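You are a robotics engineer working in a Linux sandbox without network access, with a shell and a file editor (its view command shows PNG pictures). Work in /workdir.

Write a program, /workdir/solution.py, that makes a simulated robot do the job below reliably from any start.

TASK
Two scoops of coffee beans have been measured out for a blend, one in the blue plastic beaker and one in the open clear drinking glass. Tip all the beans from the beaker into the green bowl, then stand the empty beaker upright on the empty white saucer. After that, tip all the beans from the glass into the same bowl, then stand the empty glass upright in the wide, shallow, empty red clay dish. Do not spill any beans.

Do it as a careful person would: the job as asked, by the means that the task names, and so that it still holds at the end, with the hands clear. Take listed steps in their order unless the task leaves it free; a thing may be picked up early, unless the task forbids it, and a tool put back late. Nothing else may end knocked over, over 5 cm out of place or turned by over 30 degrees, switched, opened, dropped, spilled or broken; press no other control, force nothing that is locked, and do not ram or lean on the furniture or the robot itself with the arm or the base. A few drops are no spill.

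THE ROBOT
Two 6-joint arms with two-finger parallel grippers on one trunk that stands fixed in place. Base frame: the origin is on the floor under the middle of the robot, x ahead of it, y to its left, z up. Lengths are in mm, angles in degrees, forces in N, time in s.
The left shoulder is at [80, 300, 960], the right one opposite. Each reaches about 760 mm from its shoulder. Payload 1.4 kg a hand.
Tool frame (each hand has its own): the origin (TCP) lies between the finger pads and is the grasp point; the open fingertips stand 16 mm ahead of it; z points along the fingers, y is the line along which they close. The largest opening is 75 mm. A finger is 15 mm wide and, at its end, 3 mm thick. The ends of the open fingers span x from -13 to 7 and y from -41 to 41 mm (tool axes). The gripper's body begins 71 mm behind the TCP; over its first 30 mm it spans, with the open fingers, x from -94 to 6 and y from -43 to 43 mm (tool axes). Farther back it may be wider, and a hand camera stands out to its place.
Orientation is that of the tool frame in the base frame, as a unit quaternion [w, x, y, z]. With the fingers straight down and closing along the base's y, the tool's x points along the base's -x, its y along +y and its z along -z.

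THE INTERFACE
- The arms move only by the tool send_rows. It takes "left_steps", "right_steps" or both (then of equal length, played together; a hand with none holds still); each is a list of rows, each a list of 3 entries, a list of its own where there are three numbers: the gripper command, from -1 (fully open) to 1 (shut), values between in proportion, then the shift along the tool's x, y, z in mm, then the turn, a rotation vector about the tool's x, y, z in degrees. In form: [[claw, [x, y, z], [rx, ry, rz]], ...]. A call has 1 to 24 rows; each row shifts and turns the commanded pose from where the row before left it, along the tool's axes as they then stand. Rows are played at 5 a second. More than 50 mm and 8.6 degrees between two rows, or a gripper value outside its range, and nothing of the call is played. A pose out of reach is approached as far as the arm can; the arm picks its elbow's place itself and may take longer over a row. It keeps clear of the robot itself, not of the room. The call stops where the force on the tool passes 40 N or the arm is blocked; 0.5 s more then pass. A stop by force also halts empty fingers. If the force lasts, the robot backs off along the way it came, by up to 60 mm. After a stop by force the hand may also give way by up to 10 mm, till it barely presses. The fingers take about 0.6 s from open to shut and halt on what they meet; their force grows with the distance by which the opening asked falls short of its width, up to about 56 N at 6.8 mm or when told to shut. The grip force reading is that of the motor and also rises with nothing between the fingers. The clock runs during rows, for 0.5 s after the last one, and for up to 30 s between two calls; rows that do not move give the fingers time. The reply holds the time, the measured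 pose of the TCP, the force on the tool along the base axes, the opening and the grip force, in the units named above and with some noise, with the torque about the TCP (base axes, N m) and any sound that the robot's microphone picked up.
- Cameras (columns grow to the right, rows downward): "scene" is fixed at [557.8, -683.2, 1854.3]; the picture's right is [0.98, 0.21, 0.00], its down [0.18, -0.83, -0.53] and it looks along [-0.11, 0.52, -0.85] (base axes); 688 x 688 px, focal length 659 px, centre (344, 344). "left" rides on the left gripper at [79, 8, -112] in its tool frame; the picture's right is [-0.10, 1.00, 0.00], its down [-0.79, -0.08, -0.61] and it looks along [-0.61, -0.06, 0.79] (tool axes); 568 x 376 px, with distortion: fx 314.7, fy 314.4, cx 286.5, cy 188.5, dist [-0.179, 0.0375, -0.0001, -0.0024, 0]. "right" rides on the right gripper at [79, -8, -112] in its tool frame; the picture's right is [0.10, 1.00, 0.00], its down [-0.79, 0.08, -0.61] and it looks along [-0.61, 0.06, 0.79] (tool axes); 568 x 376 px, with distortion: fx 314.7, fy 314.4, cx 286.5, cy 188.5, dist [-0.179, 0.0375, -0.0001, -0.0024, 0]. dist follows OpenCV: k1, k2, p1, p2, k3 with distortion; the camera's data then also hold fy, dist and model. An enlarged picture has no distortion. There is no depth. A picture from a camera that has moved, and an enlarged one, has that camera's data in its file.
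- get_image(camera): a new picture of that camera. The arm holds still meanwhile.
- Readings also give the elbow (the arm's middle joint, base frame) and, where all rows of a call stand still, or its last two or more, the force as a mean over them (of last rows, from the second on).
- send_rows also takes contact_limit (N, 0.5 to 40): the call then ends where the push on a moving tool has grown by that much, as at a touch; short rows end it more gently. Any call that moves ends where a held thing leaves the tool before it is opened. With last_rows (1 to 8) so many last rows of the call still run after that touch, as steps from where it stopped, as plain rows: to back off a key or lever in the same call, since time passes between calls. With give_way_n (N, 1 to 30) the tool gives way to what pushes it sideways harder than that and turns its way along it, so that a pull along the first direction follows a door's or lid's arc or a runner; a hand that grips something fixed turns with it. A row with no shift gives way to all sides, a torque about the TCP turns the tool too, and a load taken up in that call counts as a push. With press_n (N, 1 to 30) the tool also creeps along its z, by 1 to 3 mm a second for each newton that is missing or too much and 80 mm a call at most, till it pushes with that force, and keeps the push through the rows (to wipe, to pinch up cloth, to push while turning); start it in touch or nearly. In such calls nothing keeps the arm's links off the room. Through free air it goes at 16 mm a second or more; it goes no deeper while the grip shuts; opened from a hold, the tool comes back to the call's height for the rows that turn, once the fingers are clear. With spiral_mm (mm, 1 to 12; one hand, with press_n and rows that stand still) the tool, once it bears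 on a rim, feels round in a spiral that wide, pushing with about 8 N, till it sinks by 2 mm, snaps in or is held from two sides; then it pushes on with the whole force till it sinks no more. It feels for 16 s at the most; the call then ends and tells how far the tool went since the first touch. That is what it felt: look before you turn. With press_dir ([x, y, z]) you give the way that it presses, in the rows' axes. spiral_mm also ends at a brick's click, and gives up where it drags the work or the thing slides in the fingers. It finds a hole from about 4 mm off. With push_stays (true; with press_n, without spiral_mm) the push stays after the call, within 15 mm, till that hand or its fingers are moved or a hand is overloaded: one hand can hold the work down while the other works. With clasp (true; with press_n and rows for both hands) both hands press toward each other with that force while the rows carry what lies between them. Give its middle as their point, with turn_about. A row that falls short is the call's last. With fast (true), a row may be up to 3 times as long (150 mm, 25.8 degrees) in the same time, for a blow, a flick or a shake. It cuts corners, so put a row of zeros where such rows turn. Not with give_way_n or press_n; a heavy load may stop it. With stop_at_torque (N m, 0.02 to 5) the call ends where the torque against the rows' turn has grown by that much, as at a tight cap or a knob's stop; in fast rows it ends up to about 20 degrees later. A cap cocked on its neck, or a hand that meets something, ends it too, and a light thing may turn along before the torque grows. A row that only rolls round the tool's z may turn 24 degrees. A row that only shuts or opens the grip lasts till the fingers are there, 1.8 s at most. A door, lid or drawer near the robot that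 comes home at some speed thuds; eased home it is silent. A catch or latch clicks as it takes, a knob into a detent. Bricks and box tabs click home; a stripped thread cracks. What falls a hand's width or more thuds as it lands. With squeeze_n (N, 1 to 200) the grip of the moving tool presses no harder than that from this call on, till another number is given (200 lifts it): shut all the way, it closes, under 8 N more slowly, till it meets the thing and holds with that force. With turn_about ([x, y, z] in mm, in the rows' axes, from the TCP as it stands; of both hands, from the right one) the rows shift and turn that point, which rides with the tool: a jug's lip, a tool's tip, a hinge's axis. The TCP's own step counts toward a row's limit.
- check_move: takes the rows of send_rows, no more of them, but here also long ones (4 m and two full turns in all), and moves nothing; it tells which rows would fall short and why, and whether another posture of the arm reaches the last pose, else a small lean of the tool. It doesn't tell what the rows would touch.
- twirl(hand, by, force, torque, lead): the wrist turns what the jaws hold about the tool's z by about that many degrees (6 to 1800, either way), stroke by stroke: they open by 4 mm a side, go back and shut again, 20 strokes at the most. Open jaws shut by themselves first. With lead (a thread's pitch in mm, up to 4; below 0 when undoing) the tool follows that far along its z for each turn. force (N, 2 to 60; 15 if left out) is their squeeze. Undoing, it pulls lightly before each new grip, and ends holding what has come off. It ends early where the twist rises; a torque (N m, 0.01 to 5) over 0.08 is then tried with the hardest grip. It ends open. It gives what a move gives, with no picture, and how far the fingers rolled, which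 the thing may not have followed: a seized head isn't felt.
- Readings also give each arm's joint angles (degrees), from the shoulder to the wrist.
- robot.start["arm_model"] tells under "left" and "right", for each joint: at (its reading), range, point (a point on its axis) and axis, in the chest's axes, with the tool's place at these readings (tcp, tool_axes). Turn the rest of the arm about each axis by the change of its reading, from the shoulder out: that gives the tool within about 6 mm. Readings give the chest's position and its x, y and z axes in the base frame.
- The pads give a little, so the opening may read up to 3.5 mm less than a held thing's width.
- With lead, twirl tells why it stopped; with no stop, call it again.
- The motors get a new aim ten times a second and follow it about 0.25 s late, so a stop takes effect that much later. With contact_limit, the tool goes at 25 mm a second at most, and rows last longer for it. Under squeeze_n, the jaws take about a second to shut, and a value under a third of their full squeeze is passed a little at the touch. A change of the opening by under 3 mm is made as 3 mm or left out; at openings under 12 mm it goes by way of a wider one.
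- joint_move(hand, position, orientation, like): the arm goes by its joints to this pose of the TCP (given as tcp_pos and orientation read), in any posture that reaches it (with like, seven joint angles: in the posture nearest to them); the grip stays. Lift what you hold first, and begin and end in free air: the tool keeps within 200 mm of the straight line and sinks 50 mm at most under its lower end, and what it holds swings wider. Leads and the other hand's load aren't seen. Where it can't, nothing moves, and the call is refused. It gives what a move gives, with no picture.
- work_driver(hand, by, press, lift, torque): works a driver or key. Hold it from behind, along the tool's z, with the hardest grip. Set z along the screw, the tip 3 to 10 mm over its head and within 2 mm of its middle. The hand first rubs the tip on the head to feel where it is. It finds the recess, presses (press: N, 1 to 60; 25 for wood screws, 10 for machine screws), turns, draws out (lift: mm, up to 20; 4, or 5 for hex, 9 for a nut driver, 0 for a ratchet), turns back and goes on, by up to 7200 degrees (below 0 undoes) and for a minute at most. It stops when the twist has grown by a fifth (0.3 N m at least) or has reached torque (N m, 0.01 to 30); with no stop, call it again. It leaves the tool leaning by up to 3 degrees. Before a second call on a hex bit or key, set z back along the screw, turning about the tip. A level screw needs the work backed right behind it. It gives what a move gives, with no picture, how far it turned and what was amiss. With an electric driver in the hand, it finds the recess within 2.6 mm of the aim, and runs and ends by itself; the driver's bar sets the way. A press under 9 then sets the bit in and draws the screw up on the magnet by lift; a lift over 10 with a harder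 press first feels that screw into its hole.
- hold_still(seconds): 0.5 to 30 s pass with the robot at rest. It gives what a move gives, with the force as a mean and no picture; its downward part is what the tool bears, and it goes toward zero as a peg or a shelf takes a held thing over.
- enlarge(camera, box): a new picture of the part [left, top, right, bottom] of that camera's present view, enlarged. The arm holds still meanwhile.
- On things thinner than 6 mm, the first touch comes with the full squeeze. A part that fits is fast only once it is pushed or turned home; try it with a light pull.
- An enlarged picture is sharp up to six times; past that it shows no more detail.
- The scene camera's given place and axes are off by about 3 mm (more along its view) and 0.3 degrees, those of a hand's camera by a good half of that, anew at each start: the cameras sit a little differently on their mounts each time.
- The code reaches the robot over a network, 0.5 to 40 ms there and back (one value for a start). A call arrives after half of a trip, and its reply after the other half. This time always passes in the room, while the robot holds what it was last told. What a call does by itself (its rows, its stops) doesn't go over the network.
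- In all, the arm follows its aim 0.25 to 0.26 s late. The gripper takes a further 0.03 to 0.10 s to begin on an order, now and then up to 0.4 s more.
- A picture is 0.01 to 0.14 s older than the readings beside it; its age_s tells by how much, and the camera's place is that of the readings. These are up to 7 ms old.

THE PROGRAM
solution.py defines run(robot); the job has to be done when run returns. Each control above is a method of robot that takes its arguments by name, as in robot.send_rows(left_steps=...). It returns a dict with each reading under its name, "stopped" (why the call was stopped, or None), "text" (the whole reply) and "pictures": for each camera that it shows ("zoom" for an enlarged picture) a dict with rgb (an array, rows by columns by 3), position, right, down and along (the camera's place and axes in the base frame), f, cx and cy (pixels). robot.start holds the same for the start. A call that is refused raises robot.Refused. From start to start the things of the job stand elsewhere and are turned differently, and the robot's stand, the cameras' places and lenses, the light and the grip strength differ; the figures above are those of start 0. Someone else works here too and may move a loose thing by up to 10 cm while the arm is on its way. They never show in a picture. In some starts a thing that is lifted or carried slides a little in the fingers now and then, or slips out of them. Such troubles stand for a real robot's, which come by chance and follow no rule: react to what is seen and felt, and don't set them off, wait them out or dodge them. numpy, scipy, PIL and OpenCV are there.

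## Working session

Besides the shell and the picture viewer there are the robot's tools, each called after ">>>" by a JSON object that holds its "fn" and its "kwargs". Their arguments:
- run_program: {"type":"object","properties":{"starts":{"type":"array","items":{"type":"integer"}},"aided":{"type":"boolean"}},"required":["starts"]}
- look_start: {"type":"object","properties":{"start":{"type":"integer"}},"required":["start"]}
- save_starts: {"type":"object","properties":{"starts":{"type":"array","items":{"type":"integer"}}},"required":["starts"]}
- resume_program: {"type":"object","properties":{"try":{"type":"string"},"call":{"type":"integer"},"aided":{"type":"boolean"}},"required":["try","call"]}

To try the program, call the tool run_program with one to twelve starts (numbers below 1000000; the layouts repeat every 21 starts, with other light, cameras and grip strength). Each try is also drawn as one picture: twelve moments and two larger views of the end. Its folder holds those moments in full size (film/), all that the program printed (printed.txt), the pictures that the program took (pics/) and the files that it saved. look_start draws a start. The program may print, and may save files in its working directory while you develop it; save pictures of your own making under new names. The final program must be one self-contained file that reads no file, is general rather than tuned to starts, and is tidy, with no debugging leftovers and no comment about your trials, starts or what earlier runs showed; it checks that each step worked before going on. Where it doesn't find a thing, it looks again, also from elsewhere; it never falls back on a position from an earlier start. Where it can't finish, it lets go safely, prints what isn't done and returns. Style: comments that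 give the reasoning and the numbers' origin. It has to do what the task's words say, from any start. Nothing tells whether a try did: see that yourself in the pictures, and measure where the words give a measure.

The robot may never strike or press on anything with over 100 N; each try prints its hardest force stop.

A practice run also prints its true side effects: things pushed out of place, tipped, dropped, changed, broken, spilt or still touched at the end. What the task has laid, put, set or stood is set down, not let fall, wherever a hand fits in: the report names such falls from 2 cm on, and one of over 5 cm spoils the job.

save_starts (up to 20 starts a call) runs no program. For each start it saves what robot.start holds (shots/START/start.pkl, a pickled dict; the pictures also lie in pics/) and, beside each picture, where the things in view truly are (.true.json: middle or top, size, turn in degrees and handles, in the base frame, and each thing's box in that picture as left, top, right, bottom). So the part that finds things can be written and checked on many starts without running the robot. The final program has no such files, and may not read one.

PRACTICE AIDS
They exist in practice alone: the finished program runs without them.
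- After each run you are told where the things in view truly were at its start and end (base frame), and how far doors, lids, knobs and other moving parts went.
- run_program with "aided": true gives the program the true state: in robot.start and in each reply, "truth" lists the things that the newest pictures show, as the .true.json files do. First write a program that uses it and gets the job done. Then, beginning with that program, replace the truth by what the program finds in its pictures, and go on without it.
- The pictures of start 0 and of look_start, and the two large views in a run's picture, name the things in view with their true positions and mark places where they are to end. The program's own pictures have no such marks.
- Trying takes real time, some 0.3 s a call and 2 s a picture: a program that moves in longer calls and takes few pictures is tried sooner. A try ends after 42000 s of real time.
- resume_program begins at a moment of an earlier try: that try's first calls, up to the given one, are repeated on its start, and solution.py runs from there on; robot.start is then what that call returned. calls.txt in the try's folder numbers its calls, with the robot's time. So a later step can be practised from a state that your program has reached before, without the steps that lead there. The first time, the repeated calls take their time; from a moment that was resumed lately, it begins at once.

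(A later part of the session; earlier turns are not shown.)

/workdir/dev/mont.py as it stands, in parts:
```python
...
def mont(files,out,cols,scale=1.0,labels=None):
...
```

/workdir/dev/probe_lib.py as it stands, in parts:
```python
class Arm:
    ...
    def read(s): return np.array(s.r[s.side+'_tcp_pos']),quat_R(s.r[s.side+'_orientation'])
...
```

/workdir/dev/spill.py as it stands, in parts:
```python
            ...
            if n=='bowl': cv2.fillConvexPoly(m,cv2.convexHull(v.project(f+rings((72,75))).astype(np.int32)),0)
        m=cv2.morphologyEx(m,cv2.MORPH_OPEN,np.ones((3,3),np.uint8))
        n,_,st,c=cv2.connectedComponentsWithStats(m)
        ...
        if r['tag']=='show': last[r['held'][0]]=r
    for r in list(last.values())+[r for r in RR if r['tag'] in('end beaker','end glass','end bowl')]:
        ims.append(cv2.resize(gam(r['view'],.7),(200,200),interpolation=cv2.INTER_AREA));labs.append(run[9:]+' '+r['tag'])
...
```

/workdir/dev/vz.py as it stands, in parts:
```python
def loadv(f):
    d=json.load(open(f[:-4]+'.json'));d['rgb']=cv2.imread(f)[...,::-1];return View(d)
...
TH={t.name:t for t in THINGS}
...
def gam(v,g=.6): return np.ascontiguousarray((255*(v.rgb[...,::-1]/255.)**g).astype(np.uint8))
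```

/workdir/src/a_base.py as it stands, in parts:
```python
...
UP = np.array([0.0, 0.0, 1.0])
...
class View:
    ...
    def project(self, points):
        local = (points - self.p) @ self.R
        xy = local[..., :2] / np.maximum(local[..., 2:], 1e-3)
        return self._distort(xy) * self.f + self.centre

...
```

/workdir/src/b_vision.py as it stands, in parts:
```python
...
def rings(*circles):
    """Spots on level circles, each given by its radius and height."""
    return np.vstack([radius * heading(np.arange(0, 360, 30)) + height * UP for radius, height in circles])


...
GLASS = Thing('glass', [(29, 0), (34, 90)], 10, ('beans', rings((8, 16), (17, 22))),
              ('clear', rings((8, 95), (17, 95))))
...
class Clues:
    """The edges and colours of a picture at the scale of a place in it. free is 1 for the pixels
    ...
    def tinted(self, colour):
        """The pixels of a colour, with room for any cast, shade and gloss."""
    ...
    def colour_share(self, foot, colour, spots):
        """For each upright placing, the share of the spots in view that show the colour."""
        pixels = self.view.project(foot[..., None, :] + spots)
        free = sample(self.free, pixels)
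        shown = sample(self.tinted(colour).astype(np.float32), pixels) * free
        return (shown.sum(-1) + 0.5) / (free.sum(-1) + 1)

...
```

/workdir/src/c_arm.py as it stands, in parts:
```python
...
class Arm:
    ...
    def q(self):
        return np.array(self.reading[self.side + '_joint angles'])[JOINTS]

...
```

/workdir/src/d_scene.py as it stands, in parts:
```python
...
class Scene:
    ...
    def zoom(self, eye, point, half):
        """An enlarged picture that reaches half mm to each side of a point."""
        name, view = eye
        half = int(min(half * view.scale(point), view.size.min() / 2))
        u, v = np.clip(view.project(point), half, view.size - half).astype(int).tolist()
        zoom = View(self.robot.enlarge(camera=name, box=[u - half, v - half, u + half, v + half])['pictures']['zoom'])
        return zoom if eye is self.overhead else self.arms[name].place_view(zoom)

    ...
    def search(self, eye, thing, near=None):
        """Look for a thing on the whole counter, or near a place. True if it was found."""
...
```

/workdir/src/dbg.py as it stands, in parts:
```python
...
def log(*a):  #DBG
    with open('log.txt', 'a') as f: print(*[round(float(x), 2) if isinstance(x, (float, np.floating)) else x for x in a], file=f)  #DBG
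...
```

```bash
cd /workdir && grep -n -e PLACES -e ' hold' -e reach -e SETBACK -e 'search' -e ' pour' -e EMPTY runs/012_start100/log.txt | tr -s ' ' | cut -c1-200; echo; grep -n -e 'search.*glass' -e 'check glass' -e SETBACK -e PLACES runs/012_start105/log.txt | tr -s ' ' | cut -c1-180 | head -40; echo; grep -n -e ' hold' -e reach -e SETBACK -e ' pour' -e EMPTY runs/012_start106/log.txt | tr -s ' ' | cut -c1-200
```

```text
7: search scene beaker [520. 160.5 900. ] hint 0.92 edge 0.92 361.4 rating 0.9
8: search scene bowl [641. 21.5 900. ] hint 0.97 edge 1.0 511.11 rating 0.98
9: search scene saucer [576.5 294. 900. ] hint 0.98 edge 1.0 381.69 rating 0.91
10: search scene dish [ 537.5 -274.5 900. ] hint 0.74 edge 0.83 581.07 rating 0.71
11: search scene glass [ 627. -125. 900.] hint 0.64 edge 0.77 367.53 rating 0.72
12:PLACES {'beaker': [520.0, 160.5, 900.0], 'bowl': [641.0, 21.5, 900.0], 'saucer': [576.5, 294.0, 900.0], 'dish': [537.5, -274.5, 900.0], 'glass': [627.0, -125.0, 900.0]}
20: reach [520. 160.5 900. ] cost 1.5 turn -0.0 pitch 28.0 height 52.0
40: hold beaker [44.4 0. 27.5] 28.56 rating 0.75 was [46.4 -0. 26.7] 27.56
41: pour 59.76 to 130 step 14.0 turn -35,-55,-70,-50,-25 spout -60,-50,-40,-45,-50 pull 0,0,0,0,20 rise 59,19,32,47,64 slack 8,7,6,6,3
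51: hold beaker [47. -0.8 23.9] 25.56 rating 0.78 was [44.4 0. 27.5] 28.56
52: pour 55.24 to 130 step 14.0 turn -40,-55,-70,-50,-15 spout -60,-50,-40,-45,-55 pull 0,0,0,0,20 rise 62,20,30,44,65 slack 7,7,7,7,4
64: hold beaker [46.3 -1.5 24.7] 25.56 rating 0.76 was [47. -0. 23.9] 25.56
93: hold beaker [39.1 -0.8 32.3] 34.56 rating 0.69 was [46.3 -0. 24.7] 25.56
96:EMPTY? beaker 0.23 66.0 visible 0.56
97: reach [576.5 294. 905. ] cost 0.0 turn -0.0 pitch 34.56 height 50.54
107: hold beaker [39.1 -0.8 31.6] 34.56 rating 0.7 was [39.1 -0. 32.3] 34.56
123:PLACES {'bowl': [641.0, 21.5, 900.0], 'saucer': [576.5, 294.0, 900.0], 'dish': [537.5, -274.5, 900.0], 'glass': [627.0, -125.0, 900.0], 'beaker': [576.5, 294.0, 905.0]}
129:PLACES {'bowl': [641.0, 21.5, 900.0], 'saucer': [576.5, 294.0, 900.0], 'dish': [537.5, -274.5, 900.0], 'glass': [627.0, -125.0, 900.0], 'beaker': [576.5, 294.0, 905.0]}
137: reach [ 627. -125. 900.] cost 1.5 turn 0.0 pitch 28.0 height 52.0
161: hold glass [44.6 -0.8 27.4] 26.86 rating 0.56 was [45.4 -0. 28.9] 27.86
162: pour 68.75 to 120 step 13.0 turn 30,45,55,45,40 spout 70,55,50,50,50 pull 0,10,0,0,10 rise 65,18,36,47,52 slack 10,8,8,5,5
171: hold glass [36.6 0. 28.4] 30.86 rating 0.61 was [44.6 -0. 27.4] 26.86
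172: pour 72.89 to 120 step 12.0 turn 35,50,55,45,40 spout 70,55,50,50,50 pull 10,10,0,10,10 rise 68,21,38,47,52 slack 8,7,7,6,3
183: hold glass [29.8 0. 30.9] 34.86 rating 0.59 was [36.6 0. 28.4] 30.86
184: pour 75.82 to 120 step 14.0 turn 30,50,55,50,35 spout 75,55,50,45,50 pull 0,10,0,20,20 rise 69,23,39,45,52 slack 7,6,7,6,4
194: hold glass [26.1 0. 26.9] 35.86 rating 0.59 was [29.8 0. 30.9] 34.86
195: pour 79.44 to 120 step 15.0 turn 35,55,55,50,35 spout 75,55,50,45,50 pull 20,10,0,20,20 rise 71,26,40,45,51 slack 10,6,6,5,3
205: hold glass [26.1 0. 27.6] 35.86 rating 0.55 was [26.1 0. 26.9] 35.86
228: hold glass [17.1 0.8 27.2] 41.86 rating 0.56 was [26.1 0. 27.6] 35.86
231:EMPTY? glass 1.0 66.0 visible 0.42
232: reach [ 537.5 -274.5 904. ] cost inf turn -70.0 pitch 41.86 height 30.92
234: reach [ 627. -125. 900.] cost 0.0 turn 0.0 pitch 41.86 height 30.92
242: hold glass [17.1 0. 27.2] 41.86 rating 0.51 was [17.1 0. 27.2] 41.86

11: search scene glass [ 503. -268.5 900. ] hint 0.42 edge 0.79 379.58 rating 0.4
12: search scene glass [ 411. -265.5 900. ] hint 0.31 edge 0.21 385.48 rating 0.03
13: search scene glass [411. 402. 900.] hint 0.29 edge 0.21 412.97 rating 0.15
14: search scene glass [ 812. -205. 900.] hint 0.27 edge 0.44 378.87 rating 0.3
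15: search scene glass [ 467. -244.5 900. ] hint 0.24 edge 0.25 381.81 rating 0.2
18: search scene glass [ 503. -268.5 900. ] hint 0.46 edge 0.81 379.58 rating 0.34
19: search scene glass [ 406.5 -266. 900. ] hint 0.29 edge 0.2 385.58 rating 0.03
20: search scene glass [ 475.5 -250.5 900. ] hint 0.28 edge 0.24 383.4 rating 0.17
21: search scene glass [ 812. -204.5 900. ] hint 0.27 edge 0.43 378.34 rating 0.29
22: search scene glass [429. 387.5 900. ] hint 0.26 edge 0.26 412.15 rating 0.18
33: search left glass [ 507. -272. 900.] hint 0.55 edge 0.65 349.56 rating 0.53
34: search left glass [507. 120. 900.] hint 0.49 edge 0.26 479.37 rating 0.18
35: search left glass [572. 131. 900.] hint 0.46 edge 0.35 358.33 rating 0.19
36: search left glass [628.5 189. 900. ] hint 0.37 edge 0.33 250.63 rating 0.13
37: search left glass [ 555. -337.5 900. ] hint 0.35 edge 0.39 274.13 rating 0.27
40:PLACES {'beaker': [540.0, 89.5, 900.0], 'bowl': [522.0, -59.5, 900.0], 'saucer': [655.5, 101.0, 900.0], 'dish': [588.0, -433.0, 900.0], 'glass': [507.0, -272.0, 900.0]}
48: check glass 3.78 [-4. 3.5 0. ] edge 0.8 378.4 old 0.68
49:SETBACK the glass has been moved
58: check glass 3.78 [-4. 3.5 0. ] edge 0.79 378.4 old 0.64
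59: search scene glass [ 503. -268.5 900. ] hint 0.4 edge 0.78 379.13 rating 0.39
60: search scene glass [ 404. -265. 900.] hint 0.25 edge 0.2 383.49 rating 0.03
61: search scene glass [ 475.5 -249. 900. ] hint 0.23 edge 0.25 383.2 rating 0.16
62: search scene glass [ 457. -315. 900.] hint 0.21 edge 0.29 381.72 rating 0.14
63: search scene glass [ 503. -268.5 900. ] hint 0.41 edge 0.78 379.58 rating 0.4
64: search scene glass [ 405. -265. 900.] hint 0.31 edge 0.2 383.58 rating 0.03
65: search scene glass [412. 401. 900.] hint 0.27 edge 0.19 413.19 rating 0.13
66: search scene glass [ 812. -205. 900.] hint 0.26 edge 0.44 378.38 rating 0.29
67: search scene glass [ 475.5 -249.5 900. ] hint 0.26 edge 0.24 383.27 rating 0.16
70: search scene glass [ 503. -268.5 900. ] hint 0.46 edge 0.81 379.58 rating 0.34
71: search scene glass [ 404.5 -265. 900. ] hint 0.29 edge 0.2 383.54 rating 0.03
72: search scene glass [429.5 386. 900. ] hint 0.28 edge 0.23 412.34 rating 0.17
73: search scene glass [ 812. -205.5 900. ] hint 0.27 edge 0.45 378.42 rating 0.31
74: search scene glass [ 475.5 -250.5 900. ] hint 0.25 edge 0.25 383.4 rating 0.17
77: search left glass [ 517.5 -288.5 900. ] hint 0.59 edge 0.54 344.04 rating 0.4
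78: search left glass [508.5 120. 900. ] hint 0.52 edge 0.27 480.03 rating 0.18
79: search left glass [583. 130. 900.] hint 0.49 edge 0.35 360.22 rating 0.23
80: search left glass [ 551.5 -332.5 900. ] hint 0.34 edge 0.37 293.81 rating 0.24
81: search left glass [ 514. -178.5 900. ] hint 0.31 edge 0.39 336.92 rating 0.28
84: search left glass [ 509. -274.5 900. ] hint 0.65 edge 0.69 467.87 rating 0.47
85: search left glass [822.5 -73. 900. ] hint 0.5 edge 0.43 313.49 rating 0.37

20: reach [521. 58.5 900. ] cost 1.5 turn -0.0 pitch 28.0 height 52.0
41: hold beaker [72.6 1.5 15.2] 15.18 rating 0.71 was [43.9 -0. 29.5] 28.18
42: reach [521. 58.5 900. ] cost 14.5 turn 0.0 pitch 18.18 height 73.76
51: hold beaker [72.1 0.8 14.7] 14.18 rating 0.78 was [72.6 0. 15.2] 15.18
59:SETBACK the beaker has slid too far and needs a new grip
70: reach [521. 58.5 900. ] cost 1.5 turn 0.0 pitch 28.0 height 52.0
92: hold beaker [43.1 0.8 28.1] 28.32 rating 0.71 was [43.1 0. 28.8] 28.32
93: pour 40.42 to 135 step 12.0 turn 40,55,70,75,70 spout 55,45,35,30,25 pull 0,0,0,0,20 rise 59,16,27,34,51 slack 10,8,7,6,5
102: hold beaker [42.4 0.8 29.6] 28.32 rating 0.84 was [43.1 0. 28.1] 28.32
129: hold beaker [37.6 0.8 33.9] 33.32 rating 0.74 was [42.4 0. 29.6] 28.32
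132:EMPTY? beaker 0.59 69.5 visible 0.47
133: reach [623. 247.5 905. ] cost 0.0 turn -0.0 pitch 33.32 height 50.06
144: hold beaker [38.7 0.8 30.5] 31.32 rating 0.74 was [37.6 0. 33.9] 33.32
174: reach [ 608.5 -197.5 900. ] cost 3.0 turn 15.0 pitch 28.0 height 52.0
197: hold glass [44.1 -0.8 27.5] 25.88 rating 0.64 was [44.4 -0. 29. ] 27.88
198: pour 33.83 to 135 step 12.0 turn 35,50,60,70,70 spout 30,35,30,25,25 pull 0,0,0,0,0 rise 59,13,17,25,48 slack 12,9,7,7,6
209: hold glass [42.9 0. 28.3] 26.88 rating 0.68 was [44.1 -0. 27.5] 25.88
236: hold glass [38.9 -1.5 34.1] 32.88 rating 0.58 was [42.9 0. 28.3] 26.88
239:EMPTY? glass 1.0 69.5 visible 0.65
240: reach [ 527.5 -361. 904. ] cost 0.0 turn 0.0 pitch 32.88 height 51.22
250: hold glass [40.7 0. 28.5] 29.88 rating 0.61 was [38.9 -0. 34.1] 32.88
251: reach [ 527.5 -361. 904. ] cost 0.0 turn 0.0 pitch 29.88 height 49.51
```

View /workdir/runs/012_start105/film.png

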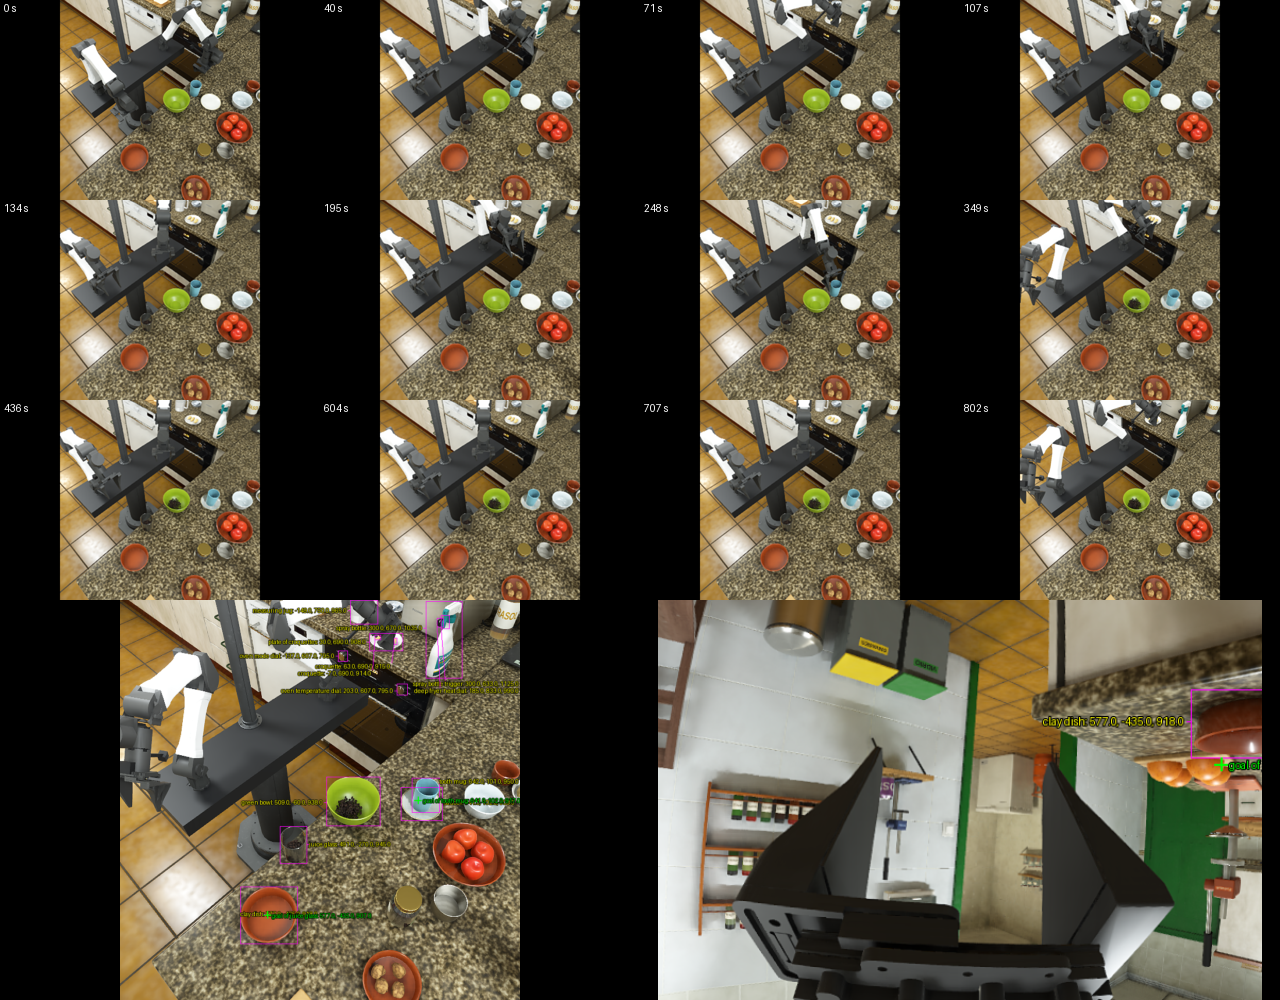

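```bash
cd /workdir && cat dev/show.py dev/env.py; cat dev/vz.py | head -40; sed -n 234,262p runs/012_start100/log.txt | tr -s ' ' | cut -c1-110
```

```text
exec(open('dev/env.py').read());exec(open('dev/vz.py').read())
# show.py tag cols size run...
tags=sys.argv[1].split(',');ims=[];labs=[];sz=int(sys.argv[3])
for run in sys.argv[4:]:
    for i,r in enumerate(recs(run)):
        if r['tag'] in tags:
            im=gam(r['view'],.8);k=sz/im.shape[1];ims.append(cv2.resize(im,None,fx=k,fy=k,interpolation=cv2.INTER_AREA));labs.append(f"{run[9:]} {i} {r['tag']}")
mont(ims,'pics/show.png',int(sys.argv[2]),labels=labs)
import json, glob
for _f in sorted(glob.glob('/workdir/src/[a-e]_*.py')):
    exec(compile(open(_f).read(),_f,'exec'))
    if _f.endswith('a_base.py'): exec(open('/workdir/src/dbg.py').read())
def log(*a): print(*[round(float(x), 2) if isinstance(x, (float, np.floating)) else x for x in a])
class Rb:
    def __init__(s,n): s.start=pickle.load(open(f'/workdir/shots/{n}/start.pkl','rb'))
def truth(n):
    j=json.load(open(f'/workdir/shots/{n}/pics/000_scene.true.json'))
    j=j['things'] if isinstance(j,dict) and 'things' in j else j
    return {t['name']:t for t in j}
def loadv(f):
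    d=json.load(open(f[:-4]+'.json'));d['rgb']=cv2.imread(f)[...,::-1];return View(d)
NAMES=dict(beaker='tooth mug',glass='juice glass',bowl='green bowl',saucer='saucer',dish='clay dish')
SS=[1,2,3,4,5,6,8,11,13,14,19,22]
def data(s):
    D=json.load(open(f'runs/006_start{s}/data.json'));Z=[loadv(f) for f in sorted(glob.glob(f'runs/006_start{s}/pics/*zoom.png'))]
    D['tiles']=Z[:4];D['z']=dict(zip(D['tags'][4:],Z[4:]));D['scene']=loadv(sorted(glob.glob(f'runs/006_start{s}/pics/*scene.png'))[-1]);return D
import sys;sys.path.insert(0,'/workdir/dev');from mont import mont
TH={t.name:t for t in THINGS}
def recs(run):
    out=[]
    with open(f'/workdir/runs/{run}/rec.pkl','rb') as f:
        while True:
            try: r=pickle.load(f)
            except EOFError: return out
            v=View.__new__(View);v.__dict__.update(r['view']);v.rgb=np.ascontiguousarray(cv2.imdecode(v.rgb,1)[...,::-1]);r['view']=v;out.append(r)
def drawo(im,v,th,foot,axis,col=(0,255,0),k=1):
    p,t=th.outline(foot[None],axis,v.p)
    for q in v.project(p[0][np.abs(t[0]).sum(1)>0]): cv2.circle(im,tuple((q*k).round().astype(int).tolist()),1,col,-1)
def gam(v,g=.6): return np.ascontiguousarray((255*(v.rgb[...,::-1]/255.)**g).astype(np.uint8))
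 reach [ 627. -125. 900.] cost 0.0 turn 0.0 pitch 41.86 height 30.92
 r t 271.8 n 11 at [ 608.2 -133.1 1065. ] miss [ 1.6 -3.3 0. ] [-0.1 0.9 -2. 2.2 0.9 -0.3] q [17.4 23.4 76.2 1
 check bowl 8.33 [0. 0. 0.] edge 1.0 511.16 old 1.0
 check saucer 6.61 [-1. -1. 0.] edge 1.0 343.54 old 1.0
 check dish 7.56 [-0.5 -1.5 0. ] edge 0.98 84.16 old 1.0
 check beaker 3.56 [1. 0. 0.] edge 0.77 346.74 old 1.0
 r t 274.8 n 10 at [ 617.2 -128.5 991.4] miss [ 1.8 -0.6 0.6] [ 0.1 0.4 -0.9 0.6 0.8 0. ] q [17.6 30.7 77.3 17
 sight right [17.6 30.7 77.3 17.4 90.7 2.3] innov [-1.1 0.5 0.9] [-0.1 0.1 -0.1] sd [0.2 0.3 0.3 0. 0.1 0.1]
 hold glass [17.1 0. 27.2] 41.86 rating 0.51 was [17.1 0. 27.2] 41.86
 r t 277.9 n 8 at [ 619.1 -128.3 949.9] miss [ 3.1 -0.1 2.8] [ 0.1 0.5 -1.4 0.8 0.8 0. ] q [17.6 35.3 76.8 17.
 r t 278.6 n 1 at [ 616.6 -130.4 943.7] miss [ 0.6 -2.2 -3.4] [-0.1 0.3 0.1 -0.1 0.5 0. ] q [17.4 35.1 78.3 16
 r t 279.4 n 1 at [ 616.4 -129.6 942.7] miss [ 0.3 -1.4 -4.3] [-0.2 0.4 0.1 -0.1 -0.1 0.1] q [17.3 35.2 78.3 1
 r t 280.1 n 1 at [ 615.5 -127.5 943.8] miss [-0.6 0.7 -3.2] [ 0. 0.3 -0. 0.1 -0.2 0.1] q [17.5 35.1 78.2 16.9
 sight right [17.5 35.1 78.2 16.9 89.7 2.4] innov [-0.3 0.6 -0.8] [-0.2 0.1 -0.1] sd [0.1 0.1 0.1 0. 0. 0. ]
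 r t 283.3 n 11 at [ 615.3 -126.5 933.7] miss [-0.1 2.2 8.8] [ 0.1 -0.9 -0. 0. -0.2 0.1] q [17.6 36.2 78.2 16.
 r t 284.8 n 5 at [ 616.9 -126. 934. ] miss [ 1.9 2.8 14. ] [ 0.1 -1.2 -0.2 -0.3 -0.2 0.1] q [17.6 36.4 78. 16
 r t 285.9 n 3 at [ 617.3 -125.9 933.8] miss [ 0.3 0.1 -0.2] [ 0. -0.3 0.9 -1.2 0. 0. ] q [17.6 36.1 78.9 15.2
 r t 288.1 n 3 at [ 617.6 -126.8 933.8] miss [ 0.6 -0.9 -0.2] [-0.1 -0.3 0.9 -1.2 0. 0. ] q [17.5 36.1 78.9 15
 r t 290.9 n 11 at [ 555.1 -147.6 942.7] miss [-0.5 -1.2 -2. ] [-0.1 -0.1 0.7 -0.7 -0. 0. ] q [17.3 21.2 99.6 
 r t 296.2 n 24 at [ 373.4 -452.2 1044. ] miss [184.3 32.1 -1. ] [ 30.4 25.9 -10.8 -16.7 0.2 0.8] q [-27.1 -18
 r t 298.8 n 10 at [ 189.1 -483.7 1044.3] miss [ 0.1 0.6 -0.7] [-0.2 -0.8 0.7 -0.6 -0.4 0.2] q [-57.7 -44.7 12
errors [-0.2 0.6 -0. 2.2 0. -1.7 18.9 -2.2 -1.8 0.4 -0.4 0.9 0.5 -0. -2.5 -0. 0.1 0.2 0.1]
errors [-0.3 0.3 -0.1 -0.3 -0.4 -1.9 6. 0.3 2.5 -0.6 -0.1 0.6 0.7 -0.7 0.3 -2.5 0. 0. -0. ]
```

```bash
cd /workdir && python3 dev/show.py holdh,holds 8 250 012_start100
```

```text
(no output)
```

View /workdir/pics/show.png

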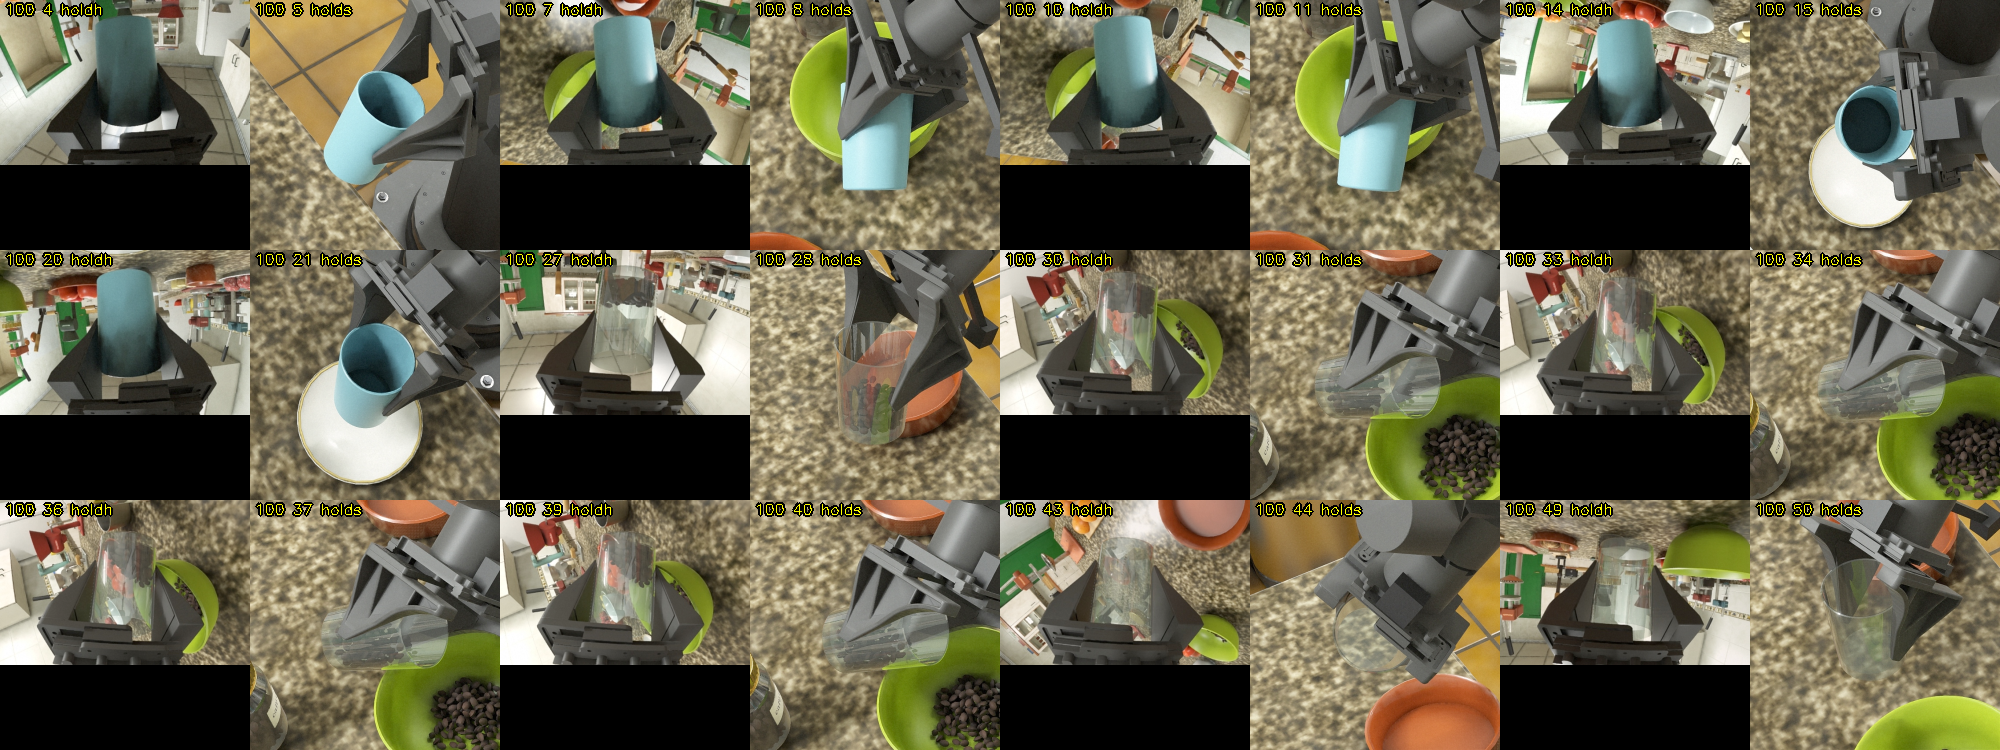

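```bash
cd /workdir && cat > dev/creep.py <<'E'
import re,sys,numpy as np
for run in sys.argv[1:]:
    t=0;op=0;out={}
    for l in open(f'runs/{run}/log.txt'):
        m=re.search(r' t ([\d.]+) n .* op ([\d.]+)',l)
        if m: t,op=float(m[1]),float(m[2])
        m=re.search(r'hold (\w+) \[(.*?)\] ([\d.]+)',l)
        if m:
            x,y,z=map(float,m[2].split());p=np.radians(float(m[3]))
            h=x*np.cos(p)+z*np.sin(p);a=-x*np.sin(p)+z*np.cos(p)
            out.setdefault(m[1],[]).append((t,h,a,float(m[3]),op))
    for k,v in out.items(): print(run[9:],k[0],' | '.join(f'{t-v[0][0]:.0f}s h{h:.0f} a{a:.0f} p{p:.0f} o{o}' for t,h,a,p,o in (v if len(v)<5 else v[:2]+v[-2:])))
E
python3 dev/creep.py $(cd runs; ls -d 011_* 012_*) | grep ' g '; grep ' r t' runs/012_start100/log.txt | sed -e 's/.* t \([0-9.]*\) n.* op \([0-9.]*\).*/\1:\2/' | tr '\n' ' '
```

```text
38 g 0s h55 a4 p26 o64.8 | 11s h55 a4 p27 o64.8 | 50s h54 a5 p28 o64.4 | 62s h54 a5 p27 o64.4
42 g 0s h51 a6 p28 o63.6 | 12s h50 a8 p28 o63.3 | 52s h45 a13 p37 o62.4 | 64s h46 a11 p37 o62.4
43 g 0s h51 a4 p29 o64.4 | 10s h52 a7 p29 o64.4 | 52s h52 a6 p34 o64.4 | 63s h52 a5 p30 o64.4
45 g 0s h54 a5 p29 o63.6 | 11s h54 a7 p30 o63.6 | 56s h55 a6 p30 o63.6 | 66s h54 a5 p29 o63.6
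49 g 0s h52 a4 p28 o64.9 | 10s h52 a6 p27 o64.9 | 47s h52 a6 p33 o64.9 | 56s h52 a6 p32 o64.9
50 g 0s h53 a6 p33 o64.3 | 10s h52 a7 p28 o64.3 | 60s h52 a5 p33 o63.7 | 71s h49 a11 p33 o63.7
52 g 0s h49 a3 p28 o63.4 | 11s h45 a9 p27 o62.6 | 61s h44 a6 p34 o62.6 | 72s h44 a9 p34 o62.6
58 g 0s h50 a6 p28 o62.9 | 9s h50 a7 p28 o62.9 | 46s h43 a8 p33 o62.1 | 58s h38 a5 p32 o61.6
100 g 0s h52 a4 p27 o63.5 | 9s h46 a6 p31 o62.5 | 72s h31 a9 p42 o61.2 | 84s h31 a9 p42 o61.2
101 g 0s h49 a2 p30 o63.2 | 11s h49 a3 p27 o63.2 | 50s h48 a4 p31 o63.0 | 61s h48 a4 p30 o63.0
102 g 0s h54 a5 p27 o65.0 | 9s h54 a5 p27 o64.8 | 44s h43 a4 p33 o64.8 | 57s h53 a3 p28 o64.8
103 g 0s h53 a5 p28 o65.1 | 11s h55 a5 p28 o65.1 | 47s h53 a6 p32 o65.1 | 57s h53 a5 p32 o65.1
104 g 0s h52 a4 p28 o63.5 | 12s h52 a4 p28 o63.5 | 49s h52 a4 p30 o63.5 | 61s h53 a3 p29 o63.5
106 g 0s h52 a5 p26 o64.6 | 11s h51 a6 p27 o64.6 | 53s h51 a8 p33 o63.7 | 64s h49 a4 p30 o63.7
107 g 0s h50 a6 p28 o63.6 | 10s h50 a6 p28 o63.2 | 52s h48 a8 p33 o62.8 | 65s h48 a8 p33 o62.8
108 g 0s h52 a8 p28 o63.6 | 11s h52 a6 p29 o63.6 | 49s h52 a11 p36 o63.2 | 59s h48 a7 p35 o62.7
109 g 0s h51 a5 p28 o64.8 | 10s h51 a6 p28 o64.7 | 46s h51 a7 p32 o64.7 | 58s h51 a5 p29 o64.7
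110 g 0s h53 a4 p28 o64.8 | 10s h53 a6 p27 o64.8 | 51s h52 a6 p33 o64.6 | 63s h52 a7 p33 o64.6
111 g 0s h52 a8 p30 o65.0 | 9s h51 a5 p29 o65.0 | 51s h52 a8 p32 o65.0 | 64s h52 a8 p28 o65.0
9.6:75.0 12.2:75.0 15.3:75.0 156.0:75.0 160.6:75.0 166.4:75.0 168.7:75.0 173.5:75.0 177.2:75.0 179.5:75.0 180.2:75.0 181.0:75.0 181.7:75.0 183.9:75.0 185.6:63.5 189.7:63.5 190.5:63.5 191.2:63.5 196.4:62.5 197.2:62.8 200.5:62.5 204.9:62.2 205.9:62.2 209.3:62.2 210.0:62.2 210.7:62.2 215.3:62.2 216.0:62.2 219.4:61.8 220.2:61.8 224.6:61.8 225.3:61.8 228.5:61.8 229.4:61.8 233.3:61.8 236.1:61.8 238.7:61.8 239.4:61.8 242.3:61.5 243.0:61.5 245.0:61.8 247.3:61.5 248.1:61.5 250.4:61.5 251.2:61.5 254.5:61.2 259.5:61.2 262.9:61.2 263.7:61.2 266.2:61.2 267.7:61.2 271.8:61.2 274.8:61.2 277.9:61.2 278.6:61.2 279.4:61.2 280.1:61.2 283.3:61.2 284.8:61.2 285.9:61.2 288.1:75.0 290.9:75.0 296.2:75.0 298.8:75.0 
```

```bash
cd /workdir && python3 dev/creep.py $(cd runs; ls -d 011_* 012_*) | grep ' b '; grep -h EMPTY runs/011_*/log.txt runs/012_*/log.txt | awk '{printf "%s %s/%s/%s; ", substr($2,1,1),$3,$4,$6}'
```

```text
38 b 0s h50 a6 p27 o60.3 | 10s h50 a9 p27 o60.3 | 47s h49 a7 p32 o60.3 | 59s h49 a6 p28 o60.3
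42 b 0s h52 a7 p32 o59.4 | 10s h52 a9 p29 o59.4 | 49s h48 a9 p36 o58.8 | 60s h48 a10 p36 o58.8
43 b 0s h53 a5 p28 o60.6 | 8s h53 a6 p27 o60.6 | 48s h53 a6 p30 o60.6 | 61s h54 a6 p28 o60.6
45 b 0s h53 a4 p28 o61.2 | 10s h53 a5 p28 o61.2 | 46s h53 a4 p28 o61.0 | 58s h54 a5 p28 o61.0
49 b 0s h53 a6 p28 o60.7 | 11s h51 a6 p29 o60.7 | 48s h52 a7 p33 o60.7 | 59s h52 a5 p29 o60.7
50 b 0s h50 a2 p28 o59.2 | 9s h51 a4 p32 o59.0 | 60s h47 a5 p33 o58.7 | 71s h47 a3 p32 o58.7
52 b 0s h53 a4 p29 o60.5 | 11s h52 a4 p26 o59.8 | 44s h46 a4 p35 o58.7 | 56s h46 a5 p34 o58.7
58 b 0s h50 a8 p30 o59.5 | 9s h51 a7 p29 o59.5 | 50s h49 a5 p30 o59.5 | 61s h49 a4 p29 o59.5
100 b 0s h52 a3 p29 o60.2 | 11s h53 a1 p26 o59.5 | 64s h51 a4 p35 o59.0 | 74s h50 a4 p35 o59.0
101 b 0s h51 a4 p28 o60.7 | 10s h51 a7 p27 o60.7 | 50s h51 a8 p29 o60.7 | 62s h51 a5 p28 o60.3
102 b 0s h52 a5 p28 o59.5 | 10s h52 a5 p28 o59.5 | 42s h52 a6 p28 o59.5 | 51s h52 a6 p29 o59.5
103 b 0s h51 a7 p28 o60.7 | 11s h51 a6 p27 o60.7 | 42s h50 a6 p33 o60.5 | 54s h51 a4 p28 o60.5
104 b 0s h53 a4 p28 o59.8 | 12s h53 a6 p27 o59.8 | 52s h54 a6 p29 o59.6 | 64s h53 a6 p28 o59.6
105 b 0s h52 a7 p29 o59.6 | 9s h52 a6 p28 o59.6 | 49s h52 a7 p32 o59.3 | 60s h52 a6 p29 o59.3
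106 b 0s h74 a-4 p15 o61.4 | 6s h74 a-3 p14 o61.4 | 105s h50 a8 p33 o58.9 | 119s h49 a6 p31 o58.9
107 b 0s h52 a4 p25 o59.3 | 10s h51 a5 p26 o59.3 | 52s h48 a6 p30 o58.9 | 66s h48 a5 p31 o58.9
108 b 0s h53 a5 p27 o61.0 | 8s h53 a5 p27 o60.9 | 43s h51 a7 p28 o59.3 | 53s h48 a5 p28 o58.8
109 b 0s h51 a4 p29 o60.8 | 8s h51 a4 p25 o60.8 | 52s h51 a6 p30 o60.8 | 64s h51 a5 p30 o60.8
110 b 0s h50 a4 p29 o59.2 | 8s h50 a5 p29 o59.2 | 40s h51 a5 p29 o59.2 | 52s h46 a2 p29 o58.7
111 b 0s h53 a7 p28 o60.1 | 10s h53 a4 p28 o60.1 | 51s h52 a6 p34 o60.1 | 62s h52 a6 p31 o60.1
b 0.44/90.0/0.54; g 1.0/90.0/0.58; b 0.24/80.5/0.56; g 0.47/80.5/0.66; b 0.39/69.0/0.49; g 0.98/69.0/0.59; b 0.56/90.0/0.39; g 0.45/90.0/0.52; b 0.63/78.5/0.48; g 0.73/78.5/0.66; b 0.34/77.0/0.28; g 0.67/77.0/0.52; b 0.37/71.0/0.53; g 1.0/71.0/0.57; b 0.64/62.5/0.42; g 0.96/62.5/0.62; b 0.23/66.0/0.56; g 1.0/66.0/0.42; b 0.36/74.0/0.51; g 1.0/74.0/0.58; b 0.45/65.0/0.43; g 0.59/65.0/0.6; b 0.51/72.5/0.5; g 1.0/72.5/0.64; b 0.48/56.0/0.51; g 1.0/56.0/0.61; b 0.56/82.5/0.51; b 0.59/69.5/0.47; g 1.0/69.5/0.65; b 0.37/77.5/0.58; g 0.86/77.5/0.61; b 0.47/71.5/0.52; g 0.87/71.5/0.65; b 0.27/93.5/0.56; g 1.0/93.5/0.64; b 0.38/80.0/0.38; g 1.0/80.0/0.64; b 0.45/78.0/0.5; g 0.58/78.0/0.6; 
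```

```bash
cd /workdir && python3 - <<'E'
import re
s=open('dev/spill.py').read()
s=s.replace("for r in list(last.values())+[r for r in RR if r['tag'] in('end beaker','end glass','end bowl')]:","for r in list(last.values())+[r for r in RR if r['tag'] in('end bowl',)]:")
# ignore where the cups stood at first
s=s.replace("        m=cv2.morphologyEx","        for n in('beaker','glass'):\n            f=next(q['places'][n] for q in RR if n in q['places']);cv2.fillConvexPoly(m,cv2.convexHull(v.project(f+rings(*[(x+3,h) for x,h in TH[n].profile])).astype(np.int32)),0) if n=='beaker' else 0\n        m=cv2.morphologyEx")
open('dev/spill2.py','w').write(s)
E
python3 dev/spill2.py $(cd runs; ls -d 012_*) | tr '\n' ';'
```

```text
012_start100 0 candidates;012_start101 6 candidates;012_start102 0 candidates;012_start103 0 candidates;012_start104 0 candidates;012_start105 0 candidates;012_start106 1 candidates;012_start107 0 candidates;012_start108 0 candidates;012_start109 1 candidates;012_start110 1 candidates;012_start111 0 candidates;
```

View /workdir/pics/spill.png

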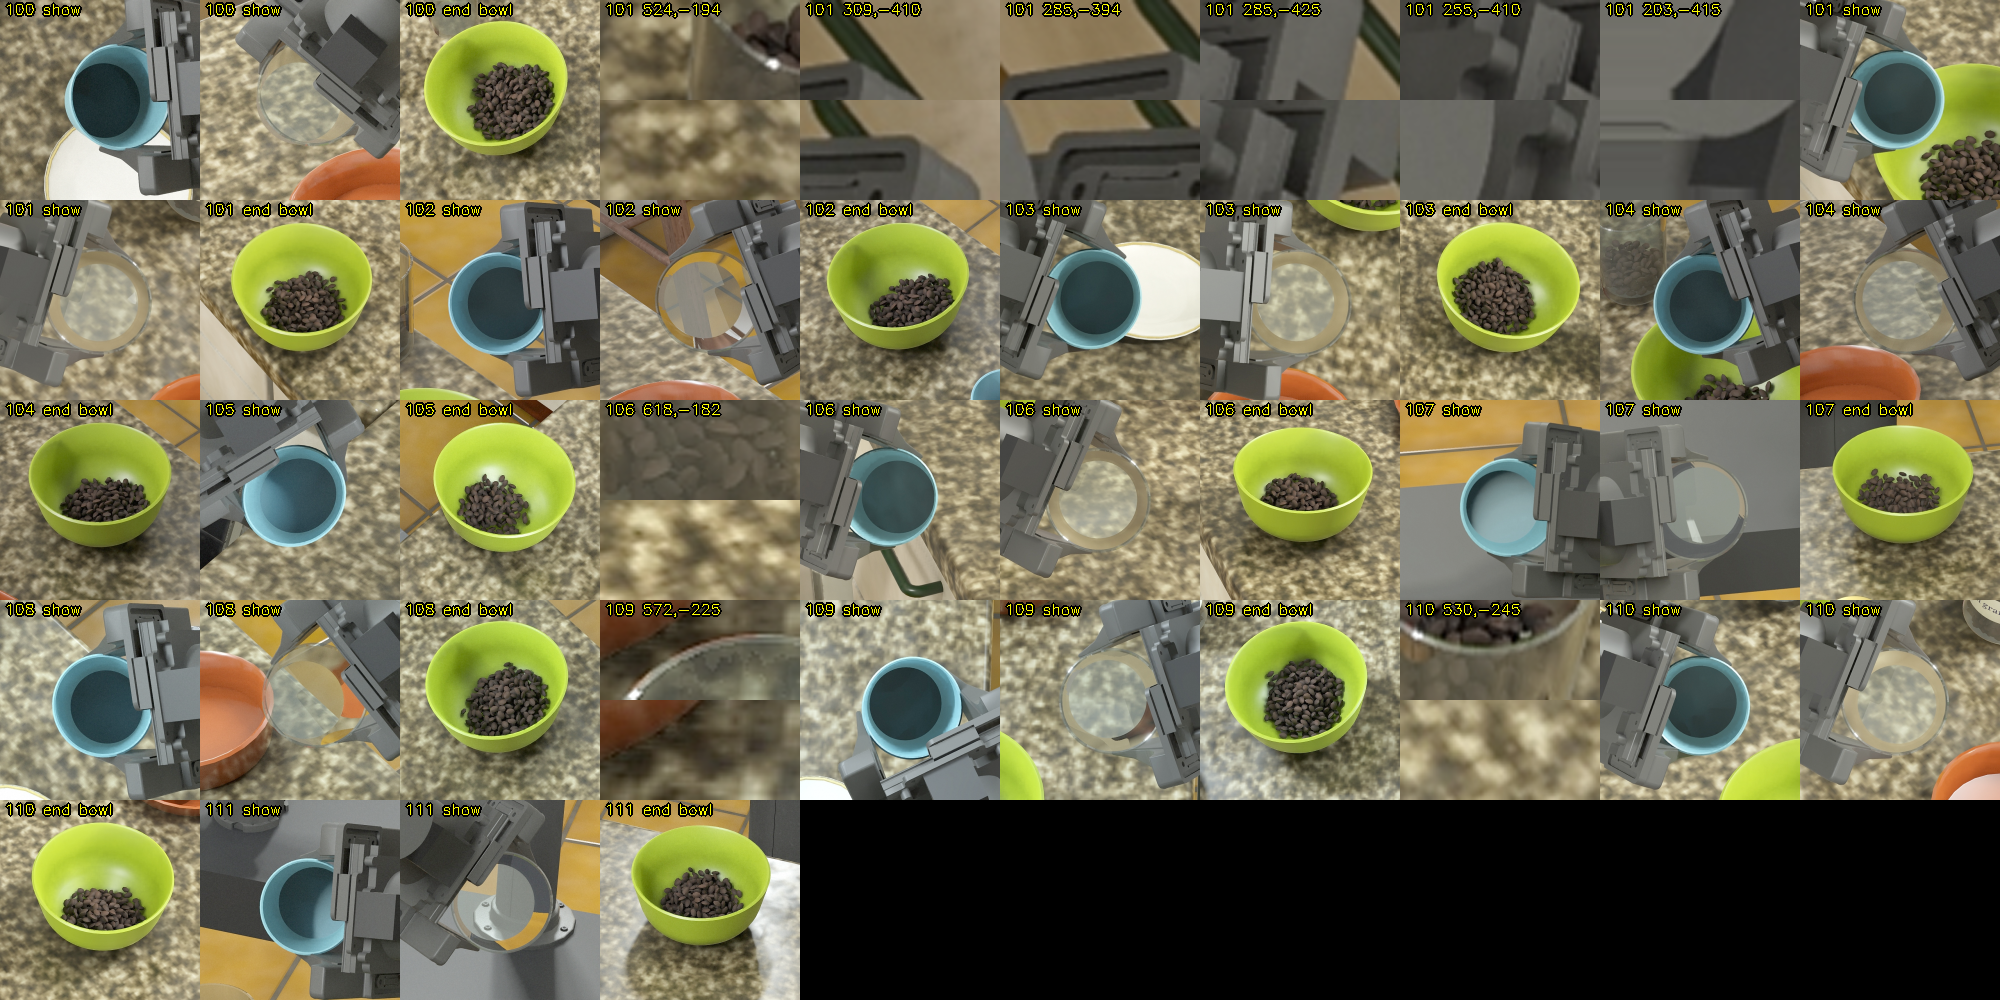

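```bash
cd /workdir && cat > dev/t40.py <<'E'
exec(open('dev/env.py').read());exec(open('dev/vz.py').read())
fs=sorted(glob.glob('runs/012_start105/pics/*zoom.png'));print(len(fs))
foot=np.array([503,-268.5,900.]);ims=[]
for f in fs[:60]:
    v=loadv(f)
    if np.linalg.norm(v.project(foot+45*UP)-v.size/2)<25 and v.p[2]>1500:
        c=Clues(v,foot,np.ones(v.rgb.shape[:2],np.float32))
        print(f,c.colour_share(foot,*GLASS.colour),c.colour_share(foot,*GLASS.mark))
        im=gam(v,.8)
        for sp,col in((GLASS.colour[1],(0,0,255)),(GLASS.mark[1],(0,255,0))):
            for q in v.project(foot+sp): cv2.circle(im,tuple(q.astype(int).tolist()),2,col,-1)
        ims+=[im]+[cv2.cvtColor(c.tinted(k).astype(np.uint8)*255,cv2.COLOR_GRAY2BGR) for k in('beans','clear')]
        break
mont([cv2.resize(i,(400,400)) for i in ims],'pics/show.png',3)
E
python3 dev/t40.py; for r in runs/01[012]_*; do grep 'search scene' $r/log.txt | head -12; done | tr -d '[]' | awk '{print $3,$10,$13}' | sort | awk '{a[$1]=a[$1]" "$2"/"$3} END{for(k in a) print k, a[k]}'
```

```text
859
runs/012_start105/pics/038_zoom.png 0.54 0.47867188
dish  0.15/0.06 0.18/0.03 0.18/0.04 0.21/0.08 0.25/0.06 0.26/0.11 0.28/0.08 0.28/0.11 0.29/0.08 0.29/0.08 0.3/0.15 0.31/0.16 0.32/0.04 0.32/0.06 0.32/0.07 0.32/0.21 0.36/0.07 0.36/0.14 0.37/0.11 0.37/0.11 0.37/0.12 0.39/0.06 0.4/0.16 0.42/0.17 0.42/0.18 0.43/0.15 0.44/0.1 0.44/0.15 0.44/0.21 0.49/0.11 0.5/0.22 0.55/0.05 0.62/0.49 0.71/0.58 0.74/0.58 0.76/0.5 0.77/0.64 0.78/0.77 0.78/0.77 0.79/0.66 0.79/0.7 0.79/0.72 0.8/0.74 0.8/0.75 0.8/0.78 0.81/0.63 0.81/0.79 0.83/0.67 0.83/0.71 0.83/0.77 0.83/0.81 0.84/0.83 0.86/0.83 0.86/0.84 0.88/0.8 0.89/0.76
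saucer  0.97/0.14 0.99/0.71 0.99/0.88 1.0/0.8 1.0/0.82 1.0/0.82 1.0/0.84 1.0/0.84 1.0/0.87 1.0/0.87 1.0/0.88 1.0/0.89 1.0/0.89 1.0/0.89 1.0/0.9 1.0/0.9 1.0/0.91 1.0/0.91 1.0/0.92 1.0/0.92 1.0/0.96 1.0/0.97 1.0/0.98 1.0/0.98 1.0/0.98
beaker  0.79/0.77 0.83/0.75 0.85/0.84 0.89/0.85 0.89/0.87 0.9/0.88 0.91/0.89 0.91/0.9 0.92/0.9 0.93/0.91 0.94/0.92 0.94/0.93 0.95/0.74 0.97/0.91 0.97/0.92 0.97/0.95 0.97/0.95 0.97/0.95 0.97/0.95 0.97/0.95 0.97/0.95 0.98/0.92 0.98/0.92 0.98/0.93 0.98/0.93 0.98/0.93 0.99/0.96 0.99/0.97 1.0/0.98
glass  0.11/0.06 0.14/0.1 0.19/0.12 0.2/0.03 0.2/0.17 0.21/0.03 0.21/0.15 0.22/0.03 0.22/0.13 0.22/0.2 0.22/0.22 0.23/0.12 0.23/0.12 0.24/0.06 0.24/0.17 0.24/0.2 0.24/0.21 0.25/0.03 0.25/0.2 0.25/0.24 0.26/0.14 0.26/0.22 0.27/0.17 0.27/0.27 0.28/0.27 0.32/0.23 0.33/0.2 0.33/0.29 0.33/0.29 0.34/0.33 0.35/0.23 0.39/0.12 0.39/0.12 0.43/0.32 0.44/0.3 0.45/0.36 0.45/0.36 0.47/0.31 0.63/0.62 0.66/0.47 0.67/0.61 0.69/0.48 0.69/0.48 0.71/0.66 0.73/0.69 0.73/0.72 0.74/0.61 0.74/0.64 0.75/0.67 0.75/0.68 0.77/0.71 0.77/0.72 0.78/0.72 0.79/0.4 0.79/0.74 0.8/0.77 0.81/0.34 0.81/0.77 0.81/0.79 0.82/0.74 0.82/0.81 0.83/0.82 0.84/0.83 0.86/0.81 0.87/0.81 0.87/0.85 0.9/0.88 0.92/0.72 0.95/0.7 0.96/0.48 0.96/0.94 0.98/0.96
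bowl  0.85/0.79 0.93/0.88 0.98/0.92 0.98/0.96 0.98/0.96 0.98/0.96 0.98/0.96 0.99/0.89 0.99/0.92 0.99/0.93 0.99/0.93 0.99/0.94 0.99/0.96 0.99/0.97 1.0/0.94 1.0/0.94 1.0/0.94 1.0/0.94 1.0/0.97 1.0/0.98 1.0/0.98 1.0/0.98 1.0/0.98 1.0/0.98
```

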